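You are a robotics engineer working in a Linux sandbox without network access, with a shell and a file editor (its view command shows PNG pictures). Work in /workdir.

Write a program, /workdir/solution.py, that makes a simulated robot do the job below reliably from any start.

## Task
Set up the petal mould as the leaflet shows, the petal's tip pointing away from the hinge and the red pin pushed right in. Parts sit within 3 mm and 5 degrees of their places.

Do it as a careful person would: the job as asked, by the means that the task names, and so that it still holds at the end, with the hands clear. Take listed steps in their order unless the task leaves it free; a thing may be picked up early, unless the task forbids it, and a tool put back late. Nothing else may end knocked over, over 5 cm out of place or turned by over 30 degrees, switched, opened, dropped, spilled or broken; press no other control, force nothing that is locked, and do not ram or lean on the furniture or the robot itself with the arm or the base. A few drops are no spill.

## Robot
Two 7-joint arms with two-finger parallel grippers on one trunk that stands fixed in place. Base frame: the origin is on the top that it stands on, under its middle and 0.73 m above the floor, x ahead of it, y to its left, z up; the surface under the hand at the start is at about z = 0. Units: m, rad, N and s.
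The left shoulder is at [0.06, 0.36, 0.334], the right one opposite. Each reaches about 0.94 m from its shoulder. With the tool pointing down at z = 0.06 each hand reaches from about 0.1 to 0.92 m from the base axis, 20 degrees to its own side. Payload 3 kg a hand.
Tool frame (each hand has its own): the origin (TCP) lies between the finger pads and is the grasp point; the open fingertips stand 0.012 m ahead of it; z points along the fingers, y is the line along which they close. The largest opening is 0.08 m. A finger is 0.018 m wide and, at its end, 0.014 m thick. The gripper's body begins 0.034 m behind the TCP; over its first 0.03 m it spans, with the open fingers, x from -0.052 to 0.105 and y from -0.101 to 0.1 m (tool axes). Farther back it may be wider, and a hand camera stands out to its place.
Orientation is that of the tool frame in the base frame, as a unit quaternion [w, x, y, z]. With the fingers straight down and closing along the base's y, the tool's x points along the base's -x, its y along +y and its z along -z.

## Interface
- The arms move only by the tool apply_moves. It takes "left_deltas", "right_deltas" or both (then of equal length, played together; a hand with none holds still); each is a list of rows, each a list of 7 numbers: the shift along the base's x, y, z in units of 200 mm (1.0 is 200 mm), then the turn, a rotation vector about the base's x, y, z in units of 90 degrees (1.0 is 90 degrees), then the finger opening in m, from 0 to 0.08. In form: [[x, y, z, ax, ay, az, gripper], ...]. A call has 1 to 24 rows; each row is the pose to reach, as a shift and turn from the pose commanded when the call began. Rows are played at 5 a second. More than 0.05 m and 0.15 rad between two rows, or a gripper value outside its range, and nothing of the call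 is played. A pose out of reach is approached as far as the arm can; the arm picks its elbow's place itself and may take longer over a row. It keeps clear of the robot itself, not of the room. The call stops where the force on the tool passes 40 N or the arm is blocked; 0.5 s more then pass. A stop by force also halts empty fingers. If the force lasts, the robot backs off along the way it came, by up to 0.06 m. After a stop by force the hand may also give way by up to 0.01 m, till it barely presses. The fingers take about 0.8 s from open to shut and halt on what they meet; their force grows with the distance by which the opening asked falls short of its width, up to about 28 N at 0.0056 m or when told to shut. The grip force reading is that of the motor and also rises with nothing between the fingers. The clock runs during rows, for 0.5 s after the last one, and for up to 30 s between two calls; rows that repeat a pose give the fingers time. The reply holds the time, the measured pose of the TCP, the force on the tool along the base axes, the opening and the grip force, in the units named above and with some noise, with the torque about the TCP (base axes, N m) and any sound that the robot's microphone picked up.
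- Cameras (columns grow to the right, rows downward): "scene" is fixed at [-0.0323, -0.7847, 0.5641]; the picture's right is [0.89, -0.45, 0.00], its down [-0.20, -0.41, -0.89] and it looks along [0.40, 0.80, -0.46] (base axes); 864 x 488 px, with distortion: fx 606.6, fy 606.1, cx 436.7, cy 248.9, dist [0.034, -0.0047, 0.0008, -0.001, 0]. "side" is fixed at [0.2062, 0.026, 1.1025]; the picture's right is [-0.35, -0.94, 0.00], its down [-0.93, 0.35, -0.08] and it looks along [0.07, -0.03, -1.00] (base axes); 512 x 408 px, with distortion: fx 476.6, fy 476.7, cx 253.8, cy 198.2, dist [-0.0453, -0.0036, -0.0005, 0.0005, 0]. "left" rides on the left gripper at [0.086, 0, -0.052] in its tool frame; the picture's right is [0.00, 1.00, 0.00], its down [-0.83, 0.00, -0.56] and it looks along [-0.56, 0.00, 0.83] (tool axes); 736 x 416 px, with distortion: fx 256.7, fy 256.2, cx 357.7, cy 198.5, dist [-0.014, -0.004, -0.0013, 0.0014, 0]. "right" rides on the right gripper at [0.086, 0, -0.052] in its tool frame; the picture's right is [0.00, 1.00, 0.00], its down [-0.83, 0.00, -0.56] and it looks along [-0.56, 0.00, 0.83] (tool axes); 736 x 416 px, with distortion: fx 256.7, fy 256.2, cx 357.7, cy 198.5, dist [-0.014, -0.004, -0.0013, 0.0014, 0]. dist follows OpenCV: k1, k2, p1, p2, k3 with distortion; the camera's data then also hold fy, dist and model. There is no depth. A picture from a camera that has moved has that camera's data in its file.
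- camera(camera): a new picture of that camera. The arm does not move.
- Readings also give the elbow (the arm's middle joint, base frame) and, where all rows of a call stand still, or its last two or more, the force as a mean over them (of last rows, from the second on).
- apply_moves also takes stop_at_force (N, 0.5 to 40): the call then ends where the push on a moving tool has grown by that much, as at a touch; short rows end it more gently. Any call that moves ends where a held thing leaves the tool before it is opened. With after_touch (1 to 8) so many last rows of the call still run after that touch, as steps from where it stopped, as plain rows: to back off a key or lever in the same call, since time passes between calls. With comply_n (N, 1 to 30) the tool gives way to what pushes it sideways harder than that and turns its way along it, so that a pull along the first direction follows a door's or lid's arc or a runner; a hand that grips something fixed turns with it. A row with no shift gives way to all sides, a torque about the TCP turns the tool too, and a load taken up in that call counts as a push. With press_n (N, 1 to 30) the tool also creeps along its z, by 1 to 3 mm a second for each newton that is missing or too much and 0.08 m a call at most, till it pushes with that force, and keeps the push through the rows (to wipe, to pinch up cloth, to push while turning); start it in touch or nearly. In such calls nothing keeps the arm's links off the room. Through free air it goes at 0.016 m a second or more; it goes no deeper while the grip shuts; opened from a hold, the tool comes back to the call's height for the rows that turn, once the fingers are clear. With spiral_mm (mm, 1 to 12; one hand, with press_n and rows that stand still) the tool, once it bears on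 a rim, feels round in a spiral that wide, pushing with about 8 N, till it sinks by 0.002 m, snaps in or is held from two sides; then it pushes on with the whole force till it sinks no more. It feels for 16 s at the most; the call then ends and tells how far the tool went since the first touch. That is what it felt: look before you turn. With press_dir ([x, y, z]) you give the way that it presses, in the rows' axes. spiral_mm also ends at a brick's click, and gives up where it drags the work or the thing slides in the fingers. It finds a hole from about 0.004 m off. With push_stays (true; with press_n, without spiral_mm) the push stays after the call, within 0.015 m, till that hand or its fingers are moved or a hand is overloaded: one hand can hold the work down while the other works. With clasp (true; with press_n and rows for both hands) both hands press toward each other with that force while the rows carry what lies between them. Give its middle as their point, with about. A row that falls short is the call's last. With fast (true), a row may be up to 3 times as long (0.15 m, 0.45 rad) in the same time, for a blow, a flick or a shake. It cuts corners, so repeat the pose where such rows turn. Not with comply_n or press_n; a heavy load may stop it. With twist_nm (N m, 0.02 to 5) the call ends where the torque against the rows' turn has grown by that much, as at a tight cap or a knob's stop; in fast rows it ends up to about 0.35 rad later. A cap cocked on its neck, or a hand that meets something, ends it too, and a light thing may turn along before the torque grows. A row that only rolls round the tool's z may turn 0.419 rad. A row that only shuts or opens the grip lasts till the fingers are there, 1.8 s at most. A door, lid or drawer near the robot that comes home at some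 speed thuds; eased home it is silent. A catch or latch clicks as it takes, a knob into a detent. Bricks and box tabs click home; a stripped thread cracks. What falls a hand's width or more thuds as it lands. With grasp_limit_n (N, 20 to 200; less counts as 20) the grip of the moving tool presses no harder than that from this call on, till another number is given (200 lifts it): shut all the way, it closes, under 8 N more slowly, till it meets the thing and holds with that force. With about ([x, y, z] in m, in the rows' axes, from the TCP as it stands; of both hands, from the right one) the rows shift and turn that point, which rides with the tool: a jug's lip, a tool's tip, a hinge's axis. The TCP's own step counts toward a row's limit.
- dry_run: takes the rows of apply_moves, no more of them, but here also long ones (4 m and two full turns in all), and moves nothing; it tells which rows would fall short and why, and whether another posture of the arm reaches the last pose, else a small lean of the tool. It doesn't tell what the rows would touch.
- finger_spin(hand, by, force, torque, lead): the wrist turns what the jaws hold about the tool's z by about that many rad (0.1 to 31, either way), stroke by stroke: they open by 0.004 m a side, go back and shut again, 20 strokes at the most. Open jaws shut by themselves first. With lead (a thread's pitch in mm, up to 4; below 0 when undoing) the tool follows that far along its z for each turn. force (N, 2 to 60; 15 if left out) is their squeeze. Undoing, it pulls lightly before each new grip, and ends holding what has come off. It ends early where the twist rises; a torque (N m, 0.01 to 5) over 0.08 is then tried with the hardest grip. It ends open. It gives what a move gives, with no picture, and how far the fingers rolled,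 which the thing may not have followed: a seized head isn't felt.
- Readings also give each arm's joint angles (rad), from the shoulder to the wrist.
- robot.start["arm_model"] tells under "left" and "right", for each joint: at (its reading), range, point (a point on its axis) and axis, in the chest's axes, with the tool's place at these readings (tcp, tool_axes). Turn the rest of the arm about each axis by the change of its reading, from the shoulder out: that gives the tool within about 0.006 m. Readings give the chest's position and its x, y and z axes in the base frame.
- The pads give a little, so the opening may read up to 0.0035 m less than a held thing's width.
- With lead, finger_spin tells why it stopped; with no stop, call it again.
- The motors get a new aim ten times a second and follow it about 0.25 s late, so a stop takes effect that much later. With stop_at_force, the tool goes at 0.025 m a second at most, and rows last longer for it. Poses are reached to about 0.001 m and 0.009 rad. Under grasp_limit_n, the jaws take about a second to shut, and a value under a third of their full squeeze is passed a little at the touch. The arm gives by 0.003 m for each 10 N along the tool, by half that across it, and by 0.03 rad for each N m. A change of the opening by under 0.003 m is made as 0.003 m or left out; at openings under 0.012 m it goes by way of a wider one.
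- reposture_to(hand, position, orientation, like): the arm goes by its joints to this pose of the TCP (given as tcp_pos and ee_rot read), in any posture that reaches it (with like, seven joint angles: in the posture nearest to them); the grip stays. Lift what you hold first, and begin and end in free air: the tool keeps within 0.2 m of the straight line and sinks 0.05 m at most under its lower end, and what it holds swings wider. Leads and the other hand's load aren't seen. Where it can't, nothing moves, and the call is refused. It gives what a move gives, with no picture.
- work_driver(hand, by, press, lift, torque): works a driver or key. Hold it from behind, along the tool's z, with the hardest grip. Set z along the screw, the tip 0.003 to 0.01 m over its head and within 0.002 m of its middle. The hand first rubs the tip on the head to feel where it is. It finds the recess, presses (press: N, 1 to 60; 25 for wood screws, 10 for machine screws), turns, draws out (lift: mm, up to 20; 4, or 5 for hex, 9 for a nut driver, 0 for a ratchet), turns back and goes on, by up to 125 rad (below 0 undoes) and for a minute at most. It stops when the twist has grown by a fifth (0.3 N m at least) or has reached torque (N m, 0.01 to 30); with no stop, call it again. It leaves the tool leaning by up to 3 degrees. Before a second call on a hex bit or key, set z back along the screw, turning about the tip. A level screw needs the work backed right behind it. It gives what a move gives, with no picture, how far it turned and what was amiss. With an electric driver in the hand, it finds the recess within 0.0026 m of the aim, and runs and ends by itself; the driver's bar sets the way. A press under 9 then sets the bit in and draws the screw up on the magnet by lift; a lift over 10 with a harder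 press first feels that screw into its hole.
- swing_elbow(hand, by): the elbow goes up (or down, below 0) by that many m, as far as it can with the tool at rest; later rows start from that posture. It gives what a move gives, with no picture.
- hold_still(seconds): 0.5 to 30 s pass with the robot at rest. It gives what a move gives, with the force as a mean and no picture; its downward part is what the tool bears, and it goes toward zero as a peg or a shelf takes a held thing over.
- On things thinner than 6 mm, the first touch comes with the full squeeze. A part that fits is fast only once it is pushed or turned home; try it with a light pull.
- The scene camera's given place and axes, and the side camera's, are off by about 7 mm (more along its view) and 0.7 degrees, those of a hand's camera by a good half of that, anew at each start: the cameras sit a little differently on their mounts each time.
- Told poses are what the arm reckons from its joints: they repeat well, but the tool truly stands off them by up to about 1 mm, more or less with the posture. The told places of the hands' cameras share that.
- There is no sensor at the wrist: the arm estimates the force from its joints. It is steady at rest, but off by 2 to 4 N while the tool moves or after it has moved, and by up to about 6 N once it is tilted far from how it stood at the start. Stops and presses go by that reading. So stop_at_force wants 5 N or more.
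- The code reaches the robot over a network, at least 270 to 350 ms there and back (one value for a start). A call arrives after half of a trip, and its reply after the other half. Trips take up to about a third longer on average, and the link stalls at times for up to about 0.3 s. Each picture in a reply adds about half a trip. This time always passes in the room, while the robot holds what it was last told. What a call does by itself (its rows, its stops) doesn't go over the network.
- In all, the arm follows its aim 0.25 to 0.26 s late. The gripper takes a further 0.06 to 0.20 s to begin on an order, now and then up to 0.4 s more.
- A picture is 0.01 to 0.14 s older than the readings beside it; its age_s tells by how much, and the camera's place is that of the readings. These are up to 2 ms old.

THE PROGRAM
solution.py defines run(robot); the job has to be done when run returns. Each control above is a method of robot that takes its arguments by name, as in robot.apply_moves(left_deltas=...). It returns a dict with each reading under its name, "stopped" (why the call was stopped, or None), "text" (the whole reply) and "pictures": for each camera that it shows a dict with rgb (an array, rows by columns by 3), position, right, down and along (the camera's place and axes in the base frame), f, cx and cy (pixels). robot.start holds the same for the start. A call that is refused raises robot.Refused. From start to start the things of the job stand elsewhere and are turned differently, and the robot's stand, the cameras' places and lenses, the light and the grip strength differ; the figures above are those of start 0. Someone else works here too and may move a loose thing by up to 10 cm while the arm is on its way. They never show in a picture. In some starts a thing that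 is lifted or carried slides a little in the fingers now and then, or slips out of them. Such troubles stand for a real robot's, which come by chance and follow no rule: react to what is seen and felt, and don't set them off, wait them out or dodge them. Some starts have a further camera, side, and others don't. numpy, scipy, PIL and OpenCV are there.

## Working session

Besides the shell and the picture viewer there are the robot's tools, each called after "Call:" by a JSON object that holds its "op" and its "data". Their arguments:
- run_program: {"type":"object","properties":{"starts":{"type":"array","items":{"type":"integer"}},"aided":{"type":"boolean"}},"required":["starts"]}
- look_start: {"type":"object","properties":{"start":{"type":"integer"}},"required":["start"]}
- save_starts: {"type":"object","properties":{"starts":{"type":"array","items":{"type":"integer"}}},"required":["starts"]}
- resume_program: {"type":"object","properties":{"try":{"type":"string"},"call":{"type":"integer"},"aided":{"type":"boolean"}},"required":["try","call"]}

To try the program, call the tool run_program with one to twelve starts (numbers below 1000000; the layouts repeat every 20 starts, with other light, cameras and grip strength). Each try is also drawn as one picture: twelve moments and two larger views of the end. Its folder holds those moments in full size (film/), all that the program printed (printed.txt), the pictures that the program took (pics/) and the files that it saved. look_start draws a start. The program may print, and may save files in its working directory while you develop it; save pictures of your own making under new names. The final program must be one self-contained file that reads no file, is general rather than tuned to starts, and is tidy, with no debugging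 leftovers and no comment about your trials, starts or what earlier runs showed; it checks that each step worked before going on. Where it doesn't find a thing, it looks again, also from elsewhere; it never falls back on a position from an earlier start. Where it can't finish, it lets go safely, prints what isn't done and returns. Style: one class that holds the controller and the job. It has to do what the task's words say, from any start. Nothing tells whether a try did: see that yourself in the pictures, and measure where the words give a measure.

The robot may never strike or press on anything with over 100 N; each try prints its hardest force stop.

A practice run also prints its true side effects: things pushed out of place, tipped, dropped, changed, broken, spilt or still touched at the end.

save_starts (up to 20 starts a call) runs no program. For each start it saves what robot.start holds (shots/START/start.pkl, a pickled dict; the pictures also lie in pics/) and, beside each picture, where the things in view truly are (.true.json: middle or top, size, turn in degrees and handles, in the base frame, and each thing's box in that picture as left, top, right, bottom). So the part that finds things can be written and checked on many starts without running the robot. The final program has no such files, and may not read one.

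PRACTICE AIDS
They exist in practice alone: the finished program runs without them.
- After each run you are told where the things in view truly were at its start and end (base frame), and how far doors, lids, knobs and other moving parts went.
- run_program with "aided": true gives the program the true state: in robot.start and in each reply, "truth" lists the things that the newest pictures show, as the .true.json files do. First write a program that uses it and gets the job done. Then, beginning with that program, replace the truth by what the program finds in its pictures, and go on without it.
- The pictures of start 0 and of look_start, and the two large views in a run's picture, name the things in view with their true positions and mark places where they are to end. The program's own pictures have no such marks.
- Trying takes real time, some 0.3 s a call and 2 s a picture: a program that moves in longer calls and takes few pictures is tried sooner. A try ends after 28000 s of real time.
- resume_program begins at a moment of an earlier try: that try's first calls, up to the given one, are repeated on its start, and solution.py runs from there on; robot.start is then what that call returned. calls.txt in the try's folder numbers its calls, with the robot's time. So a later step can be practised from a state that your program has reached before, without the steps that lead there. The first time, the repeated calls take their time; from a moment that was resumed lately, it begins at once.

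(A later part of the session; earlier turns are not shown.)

```bash
cd /workdir && sed -n 1,520p src/c_job.py
```

```text
# ---------------------------------------------------------------- the parts' seats and grips

SIDES = {"left": 1, "right": -1}
OTHER = {"left": "right", "right": "left"}
OPEN = 0.08
NEARBY = 0.08       # a loose part nearer than this to another may be in its way
AT_STATION = (0.3, -0.55, -0.3, 2.6, -0.15, 1.2, 0.1)      # joint angles that keep the elbow tucked in
WRIST = np.array([0, 0, -0.207])                            # in the tool's frame
WALLS = block((730, 750, -700, 620, 0, 400), (100, 750, 600, 620, 0, 400))      # y from the work's middle


def grips(width, tips, headings, shifts, leans=(0,), aside=0, cost=0.0):
    """Tool poses in a part's frame, each with its width and cost. The first of the tips and shifts is the best.

    tips: heights of the fingers' lowest corner. shifts: along the part, towards the camera's side.
    """
    found = []
    for tip, heading, shift, lean in product(tips, headings, shifts, leans):
        height = tip + 12 * np.cos(lean * DEG) + 9.5 * abs(np.sin(lean * DEG))
        found.append(SimpleNamespace(
            pose=yawed(heading * DEG) @ tool_pose(np.array([shift, aside, height]) * MM, 0, lean * DEG), width=width * MM, rough=False,
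            cost=cost + 0.02 * abs(tip - tips[0]) + 0.01 * abs(shift - shifts[0]) + 0.02 * abs(lean)))
    return found


def seat(place, way_out, holds, spare_holds=(), presses=(), spins=(0,), yaw=0.0):
    """A part's place on the base, the move that frees it of its guides, and how it can be held.

    spare_holds: grips that only serve to move it aside. presses: the fingertips on its top, to drag it by.
    spins: turns about the vertical that leave it as it is.
    """
    return SimpleNamespace(pose=yawed(yaw, np.array(place) * MM), way_out=np.array(way_out) * MM, grips=holds,
                           all_grips=[*holds, *spare_holds], presses=presses,
                           spins=[yawed(spin * DEG) for spin in spins])


def presses_on(top, across=(0,), roll=0, axis=0):
    """The fingertips set on the face of a part that is on top after a roll about its X axis, raised by `axis`."""
    found = grips(30, (top,), (90, 270), across, (0, 20, -20))
    for press in found:
        press.pose = pose((0, 0, axis * MM), (-roll * DEG, 0, 0)) @ press.pose
    return found


ROUND, ENDS, ALONG = range(0, 360, 15), (0, 180), (0, 14, -14, 26, -26)
SEATS = {
    "grid": seat((5, 0, 20), (0, 0, 30), grips(56, (-2.5, 0.8), ENDS, ALONG, (0, 10)),
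                 grips(56, (0.8,), ENDS, (40, -40), cost=0.5), presses_on(8), ENDS),
    "sieve": seat((5, 0, 28), (0, 0, 22), grips(56, (0.8,), ENDS, ALONG + (-30,)),
                  grips(56, (0.8,), ENDS, (40, -40), cost=0.5), presses_on(6), ENDS),
    "deckle": seat((5, 0, 34), (0, 0, 16), grips(56, (4,), ENDS, ALONG, (0, 10)),
                   grips(56, (4,), ENDS, (0, 20, -20, 45, -45), (0, -10), cost=0.5)
                   + grips(6.5, (4,), ENDS, (0,), aside=24.8, cost=1) + grips(6.5, (4,), ENDS, (0,), aside=-24.8, cost=1)
                   + grips(14.4, (4,), (90,), (0,), aside=62.8, cost=1.3)
                   + grips(14.4, (4,), (270,), (0,), aside=-62.8, cost=1.3), presses_on(20, (24, -24))),
    "plunger": seat((5, 0, 34), (0, 0, 26), grips(18, (29,), ROUND, (0,), (0, 10))),
    "lever": seat((-7.6, 0, 82), (0, 0, 32), grips(16, (3,), ENDS, (38, 50, 26), (0, 10)),
                  grips(16, (3,), ENDS, (0, -25, 55, -55, 75, -75), cost=0.3),
                  presses_on(20) + presses_on(8, roll=90, axis=10) + presses_on(8, roll=-90, axis=10)),
    "pin": seat((-99.7, -4.5, 92), (0, -50, 0), grips(18, (-8,), (0,), (-25.5,)),
                grips(18, (-8,), (180,), (24,), cost=0.5), yaw=np.pi / 2),
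    "weight": seat((85.4, 0, 101.3), (0, 0, 30), grips(44, (4,), ROUND, (0,)), spins=ROUND),
}
SUPPORTS = block((-51, -39, -17, 17, -10, 0), (39, 51, -17, 17, -10, 0))
STANDS = {"grid": SUPPORTS, "sieve": SUPPORTS, "pin": block((-12, 25, -9, 9, -18, 3))}
LEVER_HOLE, LEVER_PEG = np.array([-92, 0, 10]) * MM, np.array([93, 0, 42]) * MM


def grounded(shape, attitude):
    """A part's pose, from its upright place on the board, in which it touches the board in an attitude."""
    return raised(attitude, shape.sparse[:, 2].min() - lowest(shape.sparse, attitude))


def resting(shape, grip, width):
    """The most upright pose, from its place on the board, in which a gripped part can be set down."""
    upward, fingers = -grip[:3, 2], hand_model(round(width, 2)).sparse
    turn = unit(np.cross(upward, (0, 0, 1))) * np.arccos(np.clip(upward[2], -1, 1))
    for share in np.linspace(0, 1, 15):
        slant = grounded(shape, pose(turn=share * turn))
        if tilt_of(slant @ grip) > 122 * DEG and lowest(fingers, slant @ grip) > shape.sparse[:, 2].min() - 3 * MM:
            break
    return slant


def pinched(points, normals, x, tips):
    """Where fingers at an x, with their tips at a z, would close on the points: (middle, width, bite), or None."""
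    zone = (np.abs(points[:, 0] - x) < 8 * MM) & (points[:, 2] < tips)
    points, normals, contacts = points[zone], normals[zone], []
    for side in (1, -1):
        touching = side * points[:, 1] > (side * points[:, 1]).max() - 0.6 * MM
        facing = ((side * normals[..., 1] > 0.8) & (np.abs(normals[..., 0]) < 0.25)).any(1)
        on_pad = points[touching & facing & (points[:, 2] > tips - 0.021)]
        if not len(on_pad):
            return None
        contacts.append(np.r_[on_pad[:, :2].mean(0), on_pad[:, 2].min()])
    along, width, deeper = contacts[0] - contacts[1]
    bite = tips - max(contacts[0][2], contacts[1][2])
    if 5 * MM < width < 0.07 and np.hypot(along, deeper) < 0.45 * width and bite > 2.5 * MM:
        return (contacts[0][1] + contacts[1][1]) / 2, width, bite
    return None


def tumbled(shape, frame):
    """True if a part that is let go in this pose may not come to rest upright."""
    return tilt_of(frame) > 0.6 * np.arctan2(shape.points[:, 1].max(), shape.points[:, 2].mean())


def rough_grips(shape, lying):
    """Grips worked out from its shape for a part that lies awkwardly. They only serve to move it aside."""
    level_axes = [np.arctan2(axis[1], axis[0]) for axis in lying[:3, :3].T if abs(axis[2]) < 0.7]
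    found = []
    for turn, lean in product(range(0, 360, 30), (0, 20, -20, 40, -40)):
        frame = inverse(lying) @ tool_pose(carried(lying, shape.points.mean(0)), level_axes[0] + turn * DEG, lean * DEG)
        points = carried(inverse(frame), shape.points)
        normals = np.stack([shape.face1, shape.face2], axis=1) @ frame[:3, :3]
        for x in np.arange(points[:, 0].min() + 3 * MM, points[:, 0].max(), 7 * MM):
            top = points[np.abs(points[:, 0] - x) < 8 * MM, 2].min()
            for tips in top + np.array((4, 6, 9, 13, 17, 21, 26, 32)) * MM:
                if pinch := pinched(points, normals, x, tips):
                    y, width, bite = pinch
                    grip = frame @ pose((x, y, tips - 12 * MM))
                    cost = 10 * abs(x) + 0.012 * abs(lean) + 0.15 * max(0, 8 - bite / MM)
                    found.append(SimpleNamespace(pose=grip, width=width, rough=True, cost=cost))
    return found


def righting(shape, lying, hands):
    """The ways to take a part by which it can be set down upright."""
    holds = rough_grips(shape, lying)
    return any_hand([grip for grip in holds if not tumbled(shape, resting(shape, grip.pose, grip.width))], hands)


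def backing(grip):
    """The tool's move, in its own axes, that takes the open fingers off a part."""
    return pose((0, 0, -0.04)) if grip.rough else inverse(grip.pose) @ raised(grip.pose, 0.04)


def any_hand(holds, hands):
    """The ways to take a part by one of the grips with one of the hands."""
    ways = [SimpleNamespace(hand=hand, grip=grip, merit=-grip.cost, spot=None, drag=None)
            for hand, grip in product(hands, holds)]
    return sorted(ways, key=lambda way: -way.merit)


# ---------------------------------------------------------------- the arms' reach

def wrist(hand, tool):
    """The camera's heading counted through the wrist's range, and the turn left to the range's nearer end."""
    middle = np.arctan2(tool[1, 3] - 0.36 * SIDES[hand], tool[0, 3] - 0.06) + (180 - 45 * SIDES[hand]) * DEG
    off = wrapped(yaw_of(tool) - middle)
    return middle + off, 164 * DEG - abs(off)


def ease(hand, tool):
    """How comfortably an arm takes a pose: below 0 if it can't, 1 at the most.

    A wrist that is bent backwards, or far to one side, would make the elbow swing out.
    """
    *reach, height = carried(tool, WRIST) - (0.06, 0.36 * SIDES[hand], 0.334)
    radius, outward_lean = np.linalg.norm(reach), -tool[:2, 2] @ unit(reach)
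    bend, side_lean = radius + 3 * height + 1.3 * outward_lean, abs(tool[:2, 2] @ unit((reach[1], -reach[0])))
    return min(1.0, (wrist(hand, tool)[1] - 6 * DEG) / (25 * DEG), (radius - 0.29) / 0.02, (0.76 - radius) / 0.2,
               (bend + 0.3) / 0.15, (0.45 - side_lean) / 0.15)


def tween(hand, a, b, shares):
    """Poses between two tool poses, turning the way that the wrist allows."""
    headings = np.array([wrist(hand, end)[0] for end in (a, b)])
    tilts = np.array([turn_of(end @ inverse(tool_pose((0, 0, 0), heading))) for heading, end in zip(headings, (a, b))])
    places = np.array([a[:3, 3], b[:3, 3]])
    return [pose(mix @ places, mix @ tilts) @ tool_pose((0, 0, 0), mix @ headings) for mix in np.c_[1 - shares, shares]]


def steps_between(hand, a, b, stride, turn):
    angle = max(abs(wrist(hand, b)[0] - wrist(hand, a)[0]), apart(a, b)[1])
    return max(1, int(np.ceil(max(apart(a, b)[0] / stride, angle / turn))))


def at_least(frame, height):
    return raised(frame, max(0.0, height - frame[2, 3]))


def show(frame):  #dev
    return str(np.round(np.r_[frame[:3, 3] / MM, turn_of(frame) / DEG], 1).tolist())  #dev


def grade(r):  #dev
    return f"rank {r.rank:.2f} e {r.edges:.2f} c {r.colour:.2f} s {r.share:.2f}"  #dev


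class PetalMould:
    """Drives both arms through the leaflet's steps."""

    def __init__(self, robot):
        self.robot, self.reply = robot, robot.start
        self.aimed = {hand: self.tool(hand) for hand in SIDES}
        self.opening = dict.fromkeys(SIDES, OPEN)
        self.mount = dict.fromkeys(SIDES, np.eye(4))
        self.blue = dict.fromkeys(SIDES, np.array([67.0, 88.0, 113.0]))
        self.middle = 0.03          # y of the work's middle
        self.board = None           # the board's least and greatest x and y
        self.where = {}             # poses of the things that lie about
        self.seated = {}            # poses on the base of the parts that are in place
        self.stands = {}            # what the raised parts rest on
        self.held = None            # the part in the fingers: name, hand, pose in the tool, where it lay
        self.tried = []             # the parts that have been gone for, each with the way to hold it
        self.studies = 0            # how often a part without a way to take it has been looked at
        self.logfile = open("log.txt", "w", buffering=1)  #dev
        self.count = 0  #dev
        self.shots = []  #dev

    def log(self, *words):  #dev
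        print(f"[{self.count} {self.reply['clock']:.0f}s]", *words, file=self.logfile)  #dev

    def shot(self, view, *items):  #dev
        import pickle  #dev
        self.shots.append((view.number, view.camera, view.opening, items, view.tool))  #dev
        pickle.dump(self.shots, open("shots.pkl", "wb"))  #dev

    def save_state(self):  #dev
        import pickle  #dev
        pickle.dump({k: getattr(self, k) for k in "aimed opening mount blue middle board where seated stands count".split()}, open(f"state{self.count}.pkl", "wb"))  #dev
        self.log("state saved")  #dev

    # ------------------------------------------------------------ moving

    def tool(self, hand):
        frame = pose(self.reply[hand + "_tcp_pos"])
        frame[:3, :3] = Rotation.from_quat(np.roll(self.reply[hand + "_ee_rot"], -1)).as_matrix()
        return frame

    def width(self, hand):
        return self.reply[hand + "_gripper_width"]

    def play(self, hand, poses, **options):
        """Plays tool poses as one call. True if nothing stopped it."""
        start = self.aimed[hand]
        rows = [np.r_[(goal[:3, 3] - start[:3, 3]) / 0.2, turn_of(goal @ inverse(start)) / (np.pi / 2),
                      self.opening[hand]].tolist() for goal in poses]
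        dropped = DROPS and self.held and not options and self.drop_now(hand, rows)  #dev
        self.reply = self.robot.apply_moves(**{hand + "_deltas": rows}, **options)
        if dropped:  #dev
            self.reply["stopped"] = "dropped on purpose, left the tool"  #dev
        self.count += 1  #dev
        self.log("  move", hand, len(rows), show(self.tool(hand)), "err", show(pose(self.tool(hand)[:3, 3] - poses[-1][:3, 3], turn_of(self.tool(hand) @ inverse(poses[-1])))), "F", self.reply[hand + "_force"], "w", self.reply[hand + "_gripper_width"], "q", np.round(self.reply[hand + "_joint angles"], 2).tolist(), "elbow", np.round(np.array(self.reply[hand + "_elbow"]) * 1000).astype(int).tolist(), ";", self.reply["stopped"] or "")  #dev
        for line in self.reply["text"].split("\n"):  #dev
            if not line.startswith(("clock", "left_", "right_", "chest", "stopped", "left joints", "right joints", "hardest press", "stops so far", "head pan")):  #dev
                self.log("   TEXT", line[:300])  #dev
        arrived = not self.reply["stopped"] and near(self.tool(hand), poses[-1], 3 * MM, 2 * DEG)
        self.aimed[hand] = poses[-1] if arrived else self.tool(hand)
        return not self.reply["stopped"]

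    def glide(self, hand, goal, **options):
        """A straight move that starts and ends gently. True if it got there."""
        start = self.aimed[hand]
        pieces = -(-steps_between(hand, start, goal, 0.032, 0.12) // 21)
        for stop in tween(hand, start, goal, np.arange(1, pieces + 1) / pieces):
            count = min(steps_between(hand, self.aimed[hand], stop, 0.032, 0.12), 21) + 2
            rise = np.arange(1, count + 1)
            shares = np.cumsum(np.minimum(np.minimum(rise, rise[::-1]), 3))
            poses = tween(hand, self.aimed[hand], stop, np.r_[shares / shares[-1], 1])
            if not self.play(hand, poses, **options) or not near(self.tool(hand), stop, 5 * MM, 3 * DEG):
                return False
        return True

    def set_fingers(self, hand, opening):
        self.opening[hand] = round(min(opening, OPEN), 3)
        self.play(hand, [self.aimed[hand]])

    def reposture(self, hand, tool, like):
        """Goes to a pose by the joints, from a safe height. That undoes the elbow's drift. True if it got there."""
        if self.aimed[hand][2, 3] < 0.2 and not self.glide(hand, at_least(self.aimed[hand], 0.21)):
            return False
        try:
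            self.reply = self.robot.reposture_to(
                hand=hand, position=tool[:3, 3].tolist(), like=list(like),
                orientation=np.roll(Rotation.from_matrix(tool[:3, :3]).as_quat(), 1).tolist())
        except self.robot.Refused as refusal:  #dev
            self.log("reposture refused", refusal)  #dev
        #final except self.robot.Refused:
            return False
        self.aimed[hand] = self.tool(hand)
        self.count += 1  #dev
        self.log("  reposture", hand, show(inverse(tool) @ self.tool(hand)), "q", np.round(self.reply[hand + "_joint angles"], 2).tolist(), ";", self.reply["stopped"] or "")  #dev
        for line in self.reply["text"].split("\n"):  #dev
            if "leant" in line or "heard" in line:  #dev
                self.log("   TEXT", line[:300])  #dev
        return near(self.tool(hand), tool, 5 * MM, 2 * DEG)

    def things(self, *without):
        """(shape, pose) of all that is known to lie about or to sit on the base."""
        poses = {**self.where, **{name: self.where["base"] @ on for name, on in self.seated.items()}}
        return [(SHAPES[name], frame) for name, frame in poses.items() if name not in without]

    def obstacles(self, *without):
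        """The things, their stands and the walls; a part that is left out takes the stand under it along."""
        stands = [stand for name, stand in self.stands.items()
                  if not (name in without and name in self.where and near(stand[1], self.where[name], 0.01, np.inf))]
        return self.things(*without) + stands + [(WALLS, pose((0, self.middle, 0)))]

    def headroom(self, points, frame):
        """Least height of posed points over the board, or over the table beside it."""
        points, (low, high) = carried(frame, points), self.board
        on_board = ((points[:, :2] > low - 8 * MM) & (points[:, :2] < high + 8 * MM)).all(1)
        return (points[:, 2] - BOARD * on_board).min()

    def is_free(self, hand, stops, margin):
        obstacles = self.obstacles() + [(hand_model(OPEN), self.tool(OTHER[hand]))]
        riders = [(hand_model(round(self.width(hand), 2)), np.eye(4))]
        if self.held:
            riders.append((SHAPES[self.held.name], self.held.pose))
        for a, b in zip(stops, stops[1:]):
            for tool in tween(hand, a, b, np.linspace(0, 1, steps_between(hand, a, b, 0.015, 0.12) + 1)):
                if any(clearance(shape, tool @ on, obstacles, margin) < margin for shape, on in riders):
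                    return False
        return True

    def elbow_near_wall(self, hand):
        return box_distance(WALLS, np.array([self.reply[hand + "_elbow"]]) * (1, 1, 0) - (0, self.middle, 0)) < 0.125

    def travel(self, hand, goal):
        """Up, across and down to a pose, by the lowest way that is free. True if it got there."""
        q, other = self.reply[hand + "_joint angles"], OTHER[hand]
        if self.elbow_near_wall(hand):
            self.log("NOTE elbow near wall", hand, q)  #dev
            if not self.reposture(hand, self.station(hand), AT_STATION):
                return False
        elif abs(q[2]) > 1.2 and tilt_of(self.aimed[hand]) > 155 * DEG and apart(self.aimed[hand], goal)[0] > 0.15:
            self.log("NOTE elbow", hand, q)  #dev
            self.glide(hand, at_least(self.aimed[hand], 0.24))
            self.reposture(hand, self.aimed[hand], (q[0] + q[2], q[1] * np.cos(q[2]), 0, q[3], 0, q[5], q[6]))
        if clearance(hand_model(OPEN), raised(goal, 0.09), [(hand_model(OPEN), self.tool(other))]) < 0.025:
            self.glide(other, pose((0, 0.14 * SIDES[other], 0)) @ self.station(other))
        start, margin = self.aimed[hand], 0.012 if self.held else 0.02
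        if not self.is_free(hand, [goal, raised(goal, 0.09)], 0.002):
            self.log("no way down", hand, show(goal))  #dev
            return False
        for height in np.arange(min(start[2, 3], goal[2, 3]), 0.36, 0.015):
            a, b = at_least(start, height), at_least(goal, height)
            halfway = tween(hand, a, b, np.array([0.5]))[0]
            inward = pose((min(0.0, 0.38 - halfway[0, 3]), 0, 0))
            for stops in ([a, b], [a, inward @ halfway, b]):
                if self.is_free(hand, stops, margin):
                    return all(near(self.aimed[hand], stop, MM, DEG / 2)
                               or not self.elbow_near_wall(hand) and self.glide(hand, stop) for stop in stops + [goal])
        self.log("no way", hand, show(goal))  #dev
        return False

    def drop_now(self, hand, rows):  #dev
        if not hasattr(self, "rng"):  #dev
            self.rng, self.dropped = np.random.default_rng(int(abs(self.mount["left"][0, 3]) * 1e7)), {}  #dev
        held = self.held  #dev
        if not hasattr(held, "left"):  #dev
            held.left = np.inf if self.dropped.get(held.name) or self.rng.random() > DROPS else 0.02 + self.rng.exponential(0.12)  #dev
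        last = np.zeros(3)  #dev
        for i, row in enumerate(rows):  #dev
            held.left -= 0.2 * np.linalg.norm(np.array(row[:3]) - last)  #dev
            last = np.array(row[:3])  #dev
            if held.left < 0:  #dev
                held.left, self.dropped[held.name], self.opening[hand] = np.inf, 1, round(min(OPEN, held.width + 0.012), 3)  #dev
                rows[:] = rows[:min(i + 2, 21)]  #dev
                rows += [list(rows[-1]) for _ in range(3)]  #dev
                for later in rows[min(i, len(rows) - 4):]:  #dev
                    later[6] = self.opening[hand]  #dev
                self.log("NOTE dropping", held.name)  #dev
                return True  #dev
        return False  #dev

    def station(self, hand):
        return tool_pose((0.38, self.middle + 0.31 * SIDES[hand], 0.28), np.pi, 15 * DEG)

    def withdraw(self):
        """Takes both hands to their stations, the one nearer to the other's side first."""
        for hand in sorted(SIDES, key=lambda hand: (self.aimed[hand][1, 3] - self.middle) * SIDES[hand]):
            station = self.station(hand)
            if not near(self.aimed[hand], station, 5 * MM, 2 * DEG) and not self.reposture(hand, station, AT_STATION):
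                self.travel(hand, station)
            if self.opening[hand] < OPEN:
                self.set_fingers(hand, OPEN)

    # ------------------------------------------------------------ seeing

    def look(self, hand):
        picture = self.robot.camera(camera=hand)["pictures"][hand]
        view = make_view(picture, self.tool(hand), self.width(hand), self.mount[hand], self.blue[hand])
        self.blue[hand] = view.blue
        self.count += 1  #dev
        view.number, view.opening = self.count, self.width(hand)  #dev
        return view

    def spot(self, name, views, anywhere=False, together=False):
        """Looks for a thing, near its last place or anywhere, and notes where it lies. True if it shows.

        together: all the views show it, which tells how high it lies.
        """
        groups = [views] if together else [[view] for view in views]
        riders = {part: (SHAPES[part], on) for part, on in self.seated.items() if name == "base"}
        others, last = self.things(name, *riders), self.where.get(name)
        around = None if anywhere else last
        results = [result for group in groups for result in search(group, name, others, last, around, riders.values())]
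        if name in SEATS and self.board is not None and all(result.rank < 0.58 for result in results):
            results += [result for group in groups for result in search_askew(group, name, others, around)]
        for r in best_first(results)[:1]:  #dev
            self.log("spot", name, r.view.number, show(r.pose), grade(r), "MOVED" if last is not None and not near(r.pose, last, 0.008, 3) else "")  #dev
            self.shot(r.view, (name, r.pose))  #dev
        if all(result.rank < FOUND for result in results):
            return False
        self.where[name] = best_first(results)[0].pose
        return True

    def confirm(self, name, views):
        """True if a thing plainly shows where it was last seen."""
        for view in views:
            seen = fit([view], SHAPES[name], self.where[name], SEATED * 2, self.things(name), spans=(3, 2, 1.5))
            if seen.rank > 0.62 and near(seen.pose, self.where[name], 3 * MM, 3 * DEG):
                return True
        return False

    def survey(self):
        """Takes both hands to their stations and finds all that still lies about."""
        self.withdraw()
        views = [self.look(hand) for hand in SIDES]
        missing = [name for name in LOOKS if name not in self.seated and not (
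            name in self.where and (self.confirm(name, views) or self.spot(name, views))
            or self.spot(name, views, anywhere=True))]
        for name in missing:
            if name in SEATS and name in self.where and not self.covered(name):
                del self.where[name]
        return views

    def covered(self, name):
        """True if another loose part has come to lie on a part."""
        return any(self.gap(name, self.where[name], other) < 3 * MM for other in SEATS if other in self.where and other != name)

    def find(self, name):
        """Looks for a missing thing from further places. True if it is known where it lies."""
        viewpoints = ((0.33, 0.05, 0.22, 90), (0.42, 0.12, 0.22, 180), (0.40, 0.45, 0.28, 90), (0.38, 0.25, 0.2, 135))
        for (x, y, z, heading), (hand, side) in product(viewpoints, SIDES.items()):
            if name in self.where:
                break
            self.log("NOTE looking for", name)  #dev
            if self.travel(hand, tool_pose((x, self.middle + y * side, z), heading * side * DEG, 15 * DEG)):
                self.spot(name, [self.look(hand)], anywhere=True)
            self.withdraw()
        return name in self.where

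    def calibrate_hand(self, hand):
        """Finds how a hand's camera sits on its mount, from three views of the base."""
        for _ in range(3):
            views = [self.look(hand)]
            x, y = self.where["base"][:2, 3]
            for goal in (tool_pose((x + 0.015, y, 0.17), np.pi, 10 * DEG),
                         tool_pose((x, y, 0.17), np.pi - SIDES[hand] * np.pi / 2)):
                self.travel(hand, goal)
                views.append(self.look(hand))
            mount, base, quality = calibrate(views, flattened(self.where["base"], (0,)))
            self.log("calibrated", hand, show(mount), show(base), round(quality, 2))  #dev
            if quality > 0.68:
                self.mount[hand], self.where["base"] = mount, base
                return
            self.survey()
        raise RuntimeError(f"the {hand} camera could not be calibrated")

    def prepare(self):
        for hand in SIDES:
            self.glide(hand, at_least(pose((0.38 - self.aimed[hand][0, 3], 0, 0)) @ self.aimed[hand], 0.28))
        self.survey()
        if not self.find("base"):
            raise RuntimeError("the mould's base was not found")
        self.middle = self.where["base"][1, 3]
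        for hand in SIDES:
            self.withdraw()
            self.calibrate_hand(hand)
        self.board = board_extent(self.survey())
        self.log("board", self.board)  #dev
        for name in LOOKS:
            self.find(name)
        self.stands = {name: (stand, self.where[name]) for name, stand in STANDS.items() if name in self.where}

    def see_base(self, view, slack=3.0):
        """Measures the base anew, which may be `slack` mm off. True if enough of it shows where it was."""
        others = self.things("base")
        if self.held:
            others.append((SHAPES[self.held.name], view.tool @ self.held.pose))
        start, loose = flattened(self.where["base"], (0,)), slack_of((slack, slack, 0.3), (0.03, 0.03, slack / 3))
        result = fit([view], SHAPES["base"], start, loose, others)
        if result.edges < 0.76 and slack > 0.5:
            rivals = [fit([view], SHAPES["base"], pose(nudge) @ start, loose, others, (4, 3, 2, 1.5)) for nudge in NUDGES]
            result = max([result] + rivals, key=lambda rival: rival.edges + 0.04 * (rival is result))
        self.log("base", view.number, show(result.pose), grade(result))  #dev
        self.shot(view, ("base", result.pose))  #dev
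        good = result.edges > 0.55 and result.share > 0.1
        if good:
            self.where["base"] = result.pose
        return good

    def see_lever(self, view):
        """Measures the hinged lever, which has a little play from side to side."""
        base, others = self.where["base"], self.things("lever") + [(SHAPES["weight"], view.tool @ self.held.pose)]
        result = fit([view], SHAPES["lever"], base @ self.seated["lever"], slack_of((1, 0.5, 0.5), (0.1, 0.2, 1.5)),
                     others, pivot=pose(LEVER_HOLE))
        self.log("lever", view.number, show(inverse(self.goal("lever")) @ result.pose), grade(result))  #dev
        self.shot(view, ("lever", result.pose))  #dev
        if result.rank > FOUND:
            self.seated["lever"] = inverse(base) @ result.pose

    def see_held(self, view):
        """Measures how the part sits in the fingers. True if it shows there."""
        held = self.held
        result = fit_gripped(view, SHAPES[held.name], held.pose, self.things())
        seen = inverse(view.tool) @ result.pose
        self.log("held", view.number, "slid", show(seen @ inverse(held.pose)), grade(result))  #dev
        self.shot(view, (held.name, result.pose))  #dev
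        if result.edges > 0.45:
            held.pose = seen
        return result.edges > 0.45

    # ------------------------------------------------------------ choosing a grip
```

```bash
cd /workdir && sed -n 520,1051p src/c_job.py
```

```text
    # ------------------------------------------------------------ choosing a grip

    def merit(self, hand, tool, opening, *without, margin=0.003):
        """How good a place for a gripping hand this is: below 0 if it is none, 2 at the most."""
        to_walls = box_distance(WALLS, carried(tool, WRIST[None]) - (0, self.middle, 0)) - 0.15 * np.sin(tilt_of(tool))
        comfort = min(ease(hand, tool), ((tool[1, 3] - self.middle) * SIDES[hand] + 0.2) / 0.1, (to_walls - 0.07) / 0.03)
        if comfort < 0:
            return comfort
        shape = hand_model(round(min(opening, OPEN), 3))
        room = (clearance(shape, tool, self.obstacles(*without), margin + 0.009) - margin) / 0.009
        return room if room < 0 else room + comfort

    def goal(self, name):
        return self.where["base"] @ SEATS[name].pose

    def way_out(self, name):
        """The move, in the base's axes, that frees a part of its guides. The weight's peg goes with the lever."""
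        if name != "weight":
            return SEATS[name].way_out
        astray = carried(self.seated["lever"], LEVER_PEG) - carried(SEATS["lever"].pose, LEVER_PEG)
        return SEATS[name].way_out + astray * (1, 1, 0)

    def off_seat(self, name, frame):
        """How far a pose is from the part's seat: along the way out, across it, and in angle."""
        offset = carried(inverse(self.where["base"]), frame[:3, 3]) - SEATS[name].pose[:3, 3]
        direction = unit(SEATS[name].way_out)
        angle = min(apart(self.goal(name) @ spin, frame)[1] for spin in SEATS[name].spins)
        return offset @ direction, np.linalg.norm(np.cross(offset, direction)), angle

    def in_guides(self, name, frame):
        along, across, _ = self.off_seat(name, frame)
        return -5 * MM < along < np.linalg.norm(SEATS[name].way_out) - 5 * MM and across < 0.01

    def ways_in(self, name):
        """The ways to hold a part as it is put in its seat."""
        goal = self.where["base"] @ pose(3 * MM * unit(SEATS[name].way_out)) @ SEATS[name].pose
        ways, known = [], {}
        for hand, grip in product(SIDES, SEATS[name].grips):
            options = []
            for spin in SEATS[name].spins:
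                tool = goal @ spin @ grip.pose
                key = (hand, (np.round(tool, 5) + 0.0).tobytes())
                if key not in known:
                    known[key] = self.merit(hand, tool, grip.width + 0.010, name, *self.seated)
                options.append((known[key], (inverse(self.where["base"]) @ tool)[0, 0], spin))
            merit, _, spin = max(options, key=lambda option: option[:2])
            if merit >= 0:
                ways.append(SimpleNamespace(hand=hand, grip=grip, spin=spin, merit=merit - grip.cost))
        return sorted(ways, key=lambda way: -way.merit)

    def grip_pose(self, lying, grip, opening):
        """Where the tool grips a part, with its fingertips kept clear of the board."""
        tool = lying @ grip.pose
        return raised(tool, max(0.0, 0.8 * MM - self.headroom(hand_model(opening).sparse, tool)))

    def best_pick(self, name, lying, ways):
        """The best of the ways to hold a part that can also take it where it lies, or None."""
        under = self.seated if self.in_guides(name, lying) else ()
        best, top = None, -np.inf
        for way, (spare, cost) in product(ways, ((0.016, 0.0), (0.008, 0.5))):
            if way.merit + 2 - cost <= top:
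                continue
            opening = round(min(way.grip.width + spare, OPEN), 3)
            tool = self.grip_pose(lying, way.grip, opening)
            if tilt_of(tool) < 130 * DEG or not near(tool, lying @ way.grip.pose, (1.5 if way.grip.rough else 2.5) * MM, np.inf):
                continue
            if way.grip.rough:
                merit = self.merit(way.hand, tool, opening, margin=0.5 * MM)
            else:
                merit = self.merit(way.hand, tool, opening, name, *under)
            total = way.merit + merit - cost - self.staleness(name, way)
            if merit >= 0 and total > top and self.merit(way.hand, tool @ backing(way.grip), opening) >= 0:
                best, top = SimpleNamespace(**{**vars(way), "opening": opening, "merit": total}), total
        return best

    def staleness(self, name, way):
        """The cost of a way to take a part that has been tried more than once."""
        tries = sum((part, old.hand) == (name, way.hand) and near(old.grip.pose, way.grip.pose, 0.02, 15 * DEG)
                    for part, old in self.tried)
        return 0.5 * max(0, tries - 1)

    def free_spots(self, name, around):
        """Poses on the board with room about them, the nearest to a pose first."""
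        shape, (low, high) = SHAPES[name], self.board
        places = spots(np.arange(low[0], high[0], 0.02), np.arange(low[1], high[1], 0.02), (BOARD - shape.sparse[:, 2].min(),))
        for place in sorted(places, key=lambda place: np.linalg.norm(place - around[:3, 3])):
            for yaw in np.arange(0, 360, 30) * DEG:
                frame = yawed(yaw, place)
                outline = carried(frame, 0.8 * shape.sparse)[:, :2]
                if ((outline > low) & (outline < high)).all() and clearance(shape, frame, self.things(name)) > 0.025 \
                        and clearance(shape, frame, self.stands.values()) > 0.008:
                    yield frame

    def gap(self, name, frame, other):
        return clearance(SHAPES[name], frame, [(SHAPES[other], self.where[other])], NEARBY)

    def way_aside(self, name, hands, away_from=None):
        """A way to carry a part to a spot from which it can be put in its seat, or None."""
        lying, ways_in = self.where[name], self.ways_in(name)
        picks = [self.best_pick(name, lying, [way]) for way in any_hand(SEATS[name].all_grips, hands)]
        picks = sorted(filter(None, picks), key=lambda way: -way.merit)
        best, top = None, -np.inf
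        for frame in self.free_spots(name, lying) if picks and ways_in else ():
            cost = 5 * apart(frame, lying)[0]
            if picks[0].merit + 2 + ways_in[0].merit + 2 - cost < top + 0.5:
                break
            if away_from:
                gap = self.gap(name, frame, away_from)
                if gap < min(NEARBY, self.gap(name, lying, away_from) + 0.025):
                    continue
                cost += 30 * (NEARBY - gap)
            later = self.best_pick(name, frame, ways_in)
            way = later and self.best_pick(name, frame, picks)
            if way and way.merit + later.merit - cost - 0.1 * apart(frame, lying)[1] > top:
                best, top = way, way.merit + later.merit - cost - 0.1 * apart(frame, lying)[1]
                best.spot = frame
        return best

    def slides(self, name):
        """The level moves that take a part further into nothing, the shortest first."""
        shape, lying, things = SHAPES[name], self.where[name], self.obstacles(name)
        gaps = [clearance(shape, lying, [thing], 3 * MM) - MM for thing in things]
        directions = [yawed(yaw_of(lying) + heading * DEG)[:3, 0] for heading in range(0, 360, 30)]
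        for distance in np.arange(0.01, 0.125, 0.01):
            directions = [direction for direction in directions if all(
                clearance(shape, pose(distance * direction) @ lying, [thing], 3 * MM) >= gap for thing, gap in zip(things, gaps))]
            yield from (distance * direction for direction in directions)

    def way_to_drag(self, name, hands):
        """A way to draw a part over the board, by its top, to where it can be gripped, or None."""
        shape, lying, (low, high) = SHAPES[name], self.where[name], self.board
        presses = [way for way in any_hand(SEATS[name].presses, hands) if tilt_of(lying @ way.grip.pose) > 155 * DEG]
        if not presses or lowest(shape.sparse, lying) > BOARD + 6 * MM:
            return None
        if tumbled(shape, lying):
            level, holds = lying, righting(shape, lying, SIDES)[:40]
        else:
            level, holds = flattened(lying, (0,)), self.ways_in(name) + any_hand(SEATS[name].all_grips, SIDES)
        best, top = None, -np.inf
        for move in self.slides(name):
            spot = pose(move) @ level
            if not ((spot[:2, 3] > low) & (spot[:2, 3] < high)).all() or clearance(shape, spot, self.obstacles(name)) < 0.006:
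                continue
            later = self.best_pick(name, spot, holds)
            for way in presses if later else ():
                worth = later.merit - 15 * np.linalg.norm(move) + way.merit - self.staleness(name, way)
                if worth + 2 <= top:
                    continue
                tool = raised(lying @ way.grip.pose, 0.004)
                merit = min(self.merit(way.hand, pose(share * move) @ tool, way.grip.width, name) for share in (0, 0.5, 1))
                if merit >= 0 and worth + merit > top:
                    best, top = SimpleNamespace(**{**vars(way), "opening": way.grip.width, "drag": move}), worth + merit
        return best

    def way_to_move(self, name, hands, away_from=None):
        """A way to bring a part to where it is easier to take: by one of its grips, by dragging, or however it can be."""
        shape, lying = SHAPES[name], self.where[name]
        if tumbled(shape, lying):
            way = self.best_pick(name, lying, righting(shape, lying, hands)) or self.way_to_drag(name, hands)
        else:
            way = (self.way_aside(name, hands, away_from) or self.way_to_drag(name, hands)
                   or self.best_pick(name, lying, righting(shape, lying, hands)))
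        return way or self.best_pick(name, lying, any_hand(rough_grips(shape, lying), hands))

    def hinderers(self, name):
        """The fewest loose parts without which a part could be moved, or else all that lie near it."""
        where = self.where
        gaps = {other: self.gap(name, where[name], other) for other in SEATS if other in where and other != name}
        neighbours = sorted((other for other in gaps if gaps[other] < NEARBY), key=gaps.get)
        for group in (group for count in (1, 2) for group in combinations(neighbours, count)):
            self.where = {other: frame for other, frame in where.items() if other not in group}
            way = self.way_to_move(name, SIDES)
            self.where = where
            if way:
                return group
        return neighbours

    # ------------------------------------------------------------ handling a part

    def holds(self):
        return abs(self.width(self.held.hand) - self.held.width + 1.5 * MM) < 3.5 * MM

    def study(self, name, hand, heading):
        """Looks at a part twice from close above it. True if it shows."""
        shape, lying = SHAPES[name], self.where[name]
        tool = tool_pose((*lying[:2, 3], carried(lying, shape.sparse)[:, 2].max()), heading, 10 * DEG)
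        beside = max((tool @ pose((0, shift, 0)) for shift in (0.05, -0.05)), key=lambda stop: ease(hand, stop) - stop[0, 3])
        views = [self.look(hand) for stop in (beside, tool) if self.travel(hand, self.over(hand, stop))]
        return bool(views) and self.spot(name, views, together=True)

    def approach(self, name, plan):
        """Goes over a part and studies it. The way to take it from there, or None.

        plan: gives the best way to take the part as it now lies, with one of the given hands.
        """
        way = plan(SIDES)
        if way is None:
            place = self.where[name][:3, 3]
            sides = sorted(product(SIDES, np.arange(4) * np.pi / 2),
                           key=lambda side: -self.merit(side[0], tool_pose(place + (0, 0, 0.12), side[1], 10 * DEG), OPEN))
            self.studies += 1
            self.log("NOTE study", name)  #dev
            self.study(name, *sides[self.studies % 3])
            return None
        for _ in range(3):
            hand, tool = way.hand, self.where[name] @ way.grip.pose
            self.tried.append((name, way))
            self.log("way", name, hand, show(way.grip.pose), way.opening, round(way.merit, 2), "ROUGH" * way.grip.rough)  #dev
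            way = self.study(name, hand, yaw_of(tool)) and plan([hand])
            if not way:
                break
            if near(tool, self.where[name] @ way.grip.pose, 0.12, 70 * DEG):
                return way
        return None

    def over(self, hand, tool):
        """The lowest free pose that is well above a pose."""
        tool = raised(tool, 0.075)
        while tool[2, 3] < 0.25 and not self.is_free(hand, [tool, tool], 0.015):
            tool = raised(tool, 0.01)
        return tool

    def drag(self, name, way):
        """Draws a part along under the fingertips."""
        hand, tool = way.hand, self.where[name] @ way.grip.pose
        self.log("NOTE drag", name, np.round(way.drag / MM))  #dev
        self.set_fingers(hand, way.opening)
        if not self.travel(hand, raised(tool, 0.03)):
            return
        touched = not self.glide(hand, raised(tool, -0.007), stop_at_force=5)
        strokes = int(np.ceil(np.linalg.norm(way.drag) / 0.04)) if touched else 0
        for _ in range(strokes):
            shares = np.clip(np.linspace(-0.1, 1, 23), 0, 1) / strokes
            if not self.play(hand, [pose(share * way.drag) @ self.aimed[hand] for share in shares],
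                             press_n=5, press_dir=[0, 0, -1]):
                break
            self.aimed[hand] = self.tool(hand)
        self.where[name] = pose((*(self.tool(hand) - tool)[:2, 3], 0)) @ self.where[name]
        self.glide(hand, raised(self.aimed[hand], 0.04))

    def pick(self, name, way):
        """Grips and lifts a part. True if it is in the fingers."""
        hand, grip = way.hand, way.grip
        self.set_fingers(hand, way.opening)
        tool = self.grip_pose(self.where[name], grip, way.opening)
        if not self.travel(hand, tool @ backing(grip)):
            return False
        self.glide(hand, tool, stop_at_force=8)
        view = self.look(hand)
        seen = fit([view], SHAPES[name], self.where[name], slack_of((2, 2, 1), (0.5, 0.5, 1)), self.things(name))
        self.log("check", view.number, show(inverse(self.where[name]) @ seen.pose), grade(seen))  #dev
        self.shot(view, (name, seen.pose))  #dev
        tool = self.grip_pose(seen.pose, grip, way.opening)
        if seen.edges > 0.5 and near(self.tool(hand), tool, 4 * MM, 4 * DEG):
            self.where[name] = seen.pose
            if not near(self.tool(hand), tool, 1.3 * MM, 1.5 * DEG):
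                self.glide(hand, tool, stop_at_force=8)
            self.set_fingers(hand, 0.0)
            self.held = SimpleNamespace(name=name, hand=hand, width=self.width(hand) + 1.5 * MM,
                                        lay=seen.pose, pose=inverse(self.tool(hand)) @ seen.pose)
            gripped = abs(self.held.width - grip.width) < (0.3 * grip.width if grip.rough else 3.5 * MM)
            clear = self.drawn_out() if self.in_guides(name, seen.pose) else raised(self.aimed[hand], 0.02)
            if gripped and self.glide(hand, clear) and self.holds():
                del self.where[name]
                return True
            self.held = None
            self.set_fingers(hand, way.opening)
        self.glide(hand, self.aimed[hand] @ backing(grip))
        return False

    def let_go(self):
        """Opens the fingers a little and lifts them off the part."""
        held, self.held = self.held, None
        self.where[held.name] = self.tool(held.hand) @ held.pose
        self.set_fingers(held.hand, held.width + 0.010)
        self.glide(held.hand, raised(self.aimed[held.hand], 0.04))

    def put_down(self, frame):
        """Sets the held part down at a pose, or lets go if it has slipped. False if it is still in the fingers."""
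        held = self.held
        if self.holds() and self.merit(held.hand, frame @ inverse(held.pose), held.width + 0.008, held.name, margin=0) < 0:
            return False
        if self.holds() and self.travel(held.hand, raised(frame, 0.025) @ inverse(held.pose)):
            self.see_held(self.look(held.hand))
            if self.glide(held.hand, raised(frame, 0.02) @ inverse(held.pose), stop_at_force=6):
                self.glide(held.hand, raised(frame, -1.5 * MM) @ inverse(held.pose), stop_at_force=6)
        elif self.holds():
            return False
        self.let_go()
        return True

    def places_for(self, held):
        """Free poses on the board at which a held part can be set down, those handiest for its next grip first."""
        name, shape, now = held.name, SHAPES[held.name], self.tool(held.hand) @ held.pose
        slant, settled, ways = resting(shape, inverse(held.pose), held.width), np.eye(4), self.ways_in(name)
        if tumbled(shape, slant) and tumbled(shape, held.lay):
            slant = settled = grounded(shape, yawed(-yaw_of(held.lay)) @ pose(turn=turn_of(held.lay)))
            ways = righting(shape, held.lay, SIDES)[:40]

        def room(frame):
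            return self.merit(held.hand, frame @ slant @ inverse(held.pose), held.width + 0.01, name)

        def worth(frame):
            later = self.best_pick(name, frame @ settled, ways)
            return room(frame) + (later.merit + 2 if later else 0) - 5 * apart(frame, now)[0]

        frames = islice((frame for frame in self.free_spots(name, now) if room(frame) >= 0), 150)
        return [frame @ slant for frame in sorted(frames, key=worth, reverse=True)]

    def put_aside(self):
        """Sets the held part down on a free spot, or else on what is right below it."""
        hand, places = self.held.hand, self.places_for(self.held)
        self.log("NOTE put aside", self.held.name, places and show(places[0]))  #dev
        if not any(self.put_down(place) for place in places[:20]):
            self.glide(hand, raised(self.aimed[hand], BOARD - self.aimed[hand][2, 3]), stop_at_force=6)
            self.let_go()

    def put_back(self):
        """Sets the held part down where it lay, if that was a steady place."""
        lay = self.held.lay
        if not self.holds():
            self.let_go()
        elif tilt_of(lay) > 8 * DEG or lay[2, 3] > BOARD + 0.02 or not self.put_down(lay):
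            self.put_aside()

    def aim(self, spin, offset):
        """The tool's pose that puts the held part at an offset, in the base's axes, from its seat."""
        return self.where["base"] @ pose(offset) @ SEATS[self.held.name].pose @ spin @ inverse(self.held.pose)

    def drawn_out(self):
        """The tool's pose that draws the held part straight back out of its guides."""
        name, hand = self.held.name, self.held.hand
        out, along = SEATS[name].way_out, self.off_seat(name, self.tool(hand) @ self.held.pose)[0]
        return pose(self.where["base"][:3, :3] @ (out - along * unit(out))) @ self.aimed[hand]

    def line_up(self, spin):
        """Measures the base from beside it, then brings the held part in front of its guides."""
        name, hand = self.held.name, self.held.hand
        beside = SEATS[name].way_out + ((0, -0.01, 0.03) if name == "pin" else (0, 0.075, 0.03))
        for _ in range(3):
            if not self.travel(hand, self.aim(spin, beside)):
                return False
            view = self.look(hand)
            if not self.see_held(view):
                return False
            if self.see_base(view):
                break
            self.spot("base", [self.look(either) for either in SIDES], anywhere=True)
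        else:
            return False
        gap = 0.008 * unit(SEATS[name].way_out)
        if not self.travel(hand, self.aim(spin, self.way_out(name) + gap)):
            return False
        for _ in range(3):
            view = self.look(hand)
            if not self.see_held(view):
                return False
            self.see_base(view, slack=0.4)
            if name == "weight":
                self.see_lever(view)
            out = self.way_out(name)
            self.log("off", show(inverse(self.aim(spin, out) @ self.held.pose) @ view.tool @ self.held.pose))  #dev
            steady = near(view.tool, self.aim(spin, out + gap), 2.5 * MM, 1.5 * DEG)
            if not self.glide(hand, self.aim(spin, out if steady else out + gap)):
                return False
            if steady:
                return True
        return False

    def insert(self, spin):
        """Puts the held part in its seat. True if it went all the way, or the pin through both cheeks."""
        name, hand = self.held.name, self.held.hand
        for _ in range(3):
            if not self.line_up(spin):
                return False
            overshoot = -(0.3 if name == "pin" else 1.2) * MM * unit(SEATS[name].way_out)
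            self.glide(hand, self.aim(spin, overshoot), stop_at_force=8)
            if not self.holds():
                return False
            view = self.look(hand)
            if name != "pin":
                self.see_held(view)
            self.see_base(view, slack=1.0)
            short = self.off_seat(name, view.tool @ self.held.pose)[0]
            self.log("short", np.round(np.array(self.off_seat(name, view.tool @ self.held.pose)) / (MM, MM, DEG), 1))  #dev
            if short < (10 if name == "pin" else 2) * MM:
                return True
            if not self.glide(hand, self.drawn_out()):
                return False
        return False

    def press_pin(self):
        """Pinches the pin home between its head and the far cheek, so that the loose base takes no push."""
        pinches = {(hand, heading): tool_pose(np.array([-86.4, -10, 92]) * MM, heading * DEG)
                   for hand, heading in product(SIDES, (-5, 175))}
        hand, heading = max(pinches, key=lambda key: min(ease(key[0], self.where["base"] @ pinches[key]), 0.3) - key[1] / 3600)
        pinch = pinches[hand, heading]
        self.withdraw()
        if not self.travel(hand, self.where["base"] @ raised(pinch, 0.06)) or not self.see_base(self.look(hand)):
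            return hand
        self.glide(hand, self.where["base"] @ raised(pinch, 0.035))
        if self.glide(hand, self.where["base"] @ pinch, stop_at_force=8):
            self.see_base(self.look(hand))  #dev
            self.set_fingers(hand, 0.0)
            self.play(hand, [self.aimed[hand]] * 3)
            self.log("pinched", self.width(hand), self.reply[hand + "_grip_force"])  #dev
            self.see_base(self.look(hand))  #dev
            self.set_fingers(hand, OPEN)
        self.glide(hand, raised(self.aimed[hand], 0.04))
        return hand

    def inspect(self, name, hand):
        """Looks at a part from above the mould. True if it sits in its seat."""
        heading = yaw_of(self.where["base"]) + (np.pi if hand == "left" else 0)
        height = max(0.135, self.goal(name)[2, 3] + 0.07)
        place = self.goal(name)[:3, 3] * (1, 1, 0) + (0, 0, height)
        if self.opening[hand] < OPEN:
            self.set_fingers(hand, OPEN)
        if not self.travel(hand, tool_pose(place, heading, 10 * DEG)):
            return False
        view = self.look(hand)
        if not self.see_base(view):
            return False
        shape, others = SHAPES[name], self.things(name)
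        home = fit([view], shape, self.goal(name), SEATED, others, spans=(3, 2, 1.5))
        starts = [self.where[name] @ doubt for doubt in LOOKS[name].doubts]
        rivals = [fit([view], shape, start, slack_of((2, 2, 2), (1, 1, 2)), others) for start in starts]
        seen = max([home] + rivals, key=lambda result: result.rank + 0.03 * (result is home))
        along, across, angle = self.off_seat(name, seen.pose)
        self.log("inspect", name, view.number, show(inverse(self.goal(name)) @ seen.pose), grade(seen), [round(r.rank, 2) for r in [home] + rivals])  #dev
        self.shot(view, (name, seen.pose))  #dev
        if seen.rank < FOUND:
            return False
        self.where[name] = seen.pose
        if name == "pin":
            sits = -3 * MM < along < 0.7 * MM and across < 4 * MM
        else:
            sits = -4 * MM < along < 2 * MM and across < 2.5 * MM and angle < (9 if name == "weight" else 3) * DEG
        if sits:
            self.seated[name] = inverse(self.where["base"]) @ self.where.pop(name)
        return sits

    def settle(self, name, hand):
        """Checks a part that is in its guides, and presses a proud pin home. True if it sits in its seat."""
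        for _ in range(3):
            if not self.in_guides(name, self.where[name]) or self.inspect(name, hand):
                break
            along, across, _ = self.off_seat(name, self.where[name])
            if name != "pin" or along > 0.018 or across > 4 * MM:
                break
            hand = self.press_pin()
        return name in self.seated

    # ------------------------------------------------------------ the job

    def move(self, name, plan):
        """Tries to bring a part to where it is easier to take. False if the plan has no way to."""
        if plan(SIDES) is None:
            return False
        way = self.approach(name, plan)
        if way and way.drag is not None:
            self.drag(name, way)
        elif way and self.pick(name, way):
            self.log("aside", name, way.spot is not None and show(way.spot))  #dev
            if way.spot is None or not self.put_down(way.spot):
                self.put_aside()
        return True

    def make_room(self, name):
        """Moves a part that can't be taken to its seat as it lies, or else what hinders that."""
        if not self.move(name, partial(self.way_to_move, name)):
            any(self.move(other, partial(self.way_to_move, other, away_from=name)) for other in self.hinderers(name))

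    def bring(self, name, ways, first):
        """One attempt to take a part to its seat, or else to where it is easier to take."""
        def plan(hands):
            return self.best_pick(name, self.where[name], [way for way in ways if way.hand in hands])

        way = plan(SIDES)
        if first and way and way.merit < ways[0].merit + 0.7 and self.move(name, partial(self.way_aside, name)):
            return
        way = self.approach(name, plan)
        if way is None:
            if plan(SIDES) is None:
                self.make_room(name)
        elif self.pick(name, way):
            if self.insert(way.spin):
                self.let_go()
                self.settle(name, way.hand)
            else:
                self.put_back()

    def fit_part(self, name):
        for attempt in range(16):
            self.save_state()  #dev
            if not self.find(name):
                raise RuntimeError(f"the {name} was not found")
            ways = self.ways_in(name)
            if not ways:
                raise RuntimeError(f"neither hand can reach the seat of the {name}")
            if not self.settle(name, ways[0].hand):
                self.bring(name, ways, first=attempt == 0)
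            self.survey()
            if name in self.seated:
                return
        raise RuntimeError(f"the {name} could not be put in")

    def work(self):
        try:
            if RESUME:  #dev
                import pickle  #dev
                vars(self).update(pickle.load(open(RESUME, "rb")))  #dev
                self.survey()  #dev
            else:  #dev
                self.prepare()  #dev
            #final self.prepare()
            for name in SEATS:
                if name not in self.seated:
                    self.fit_part(name)
        except (RuntimeError, self.robot.Refused) as trouble:
            print(f"Stopped: {trouble}. Not in place:", ", ".join(name for name in SEATS if name not in self.seated))
            if self.held:
                self.put_back()
            self.withdraw()


RESUME = None  #dev
DROPS = 0  #dev


def run(robot):
    PetalMould(robot).work()
```

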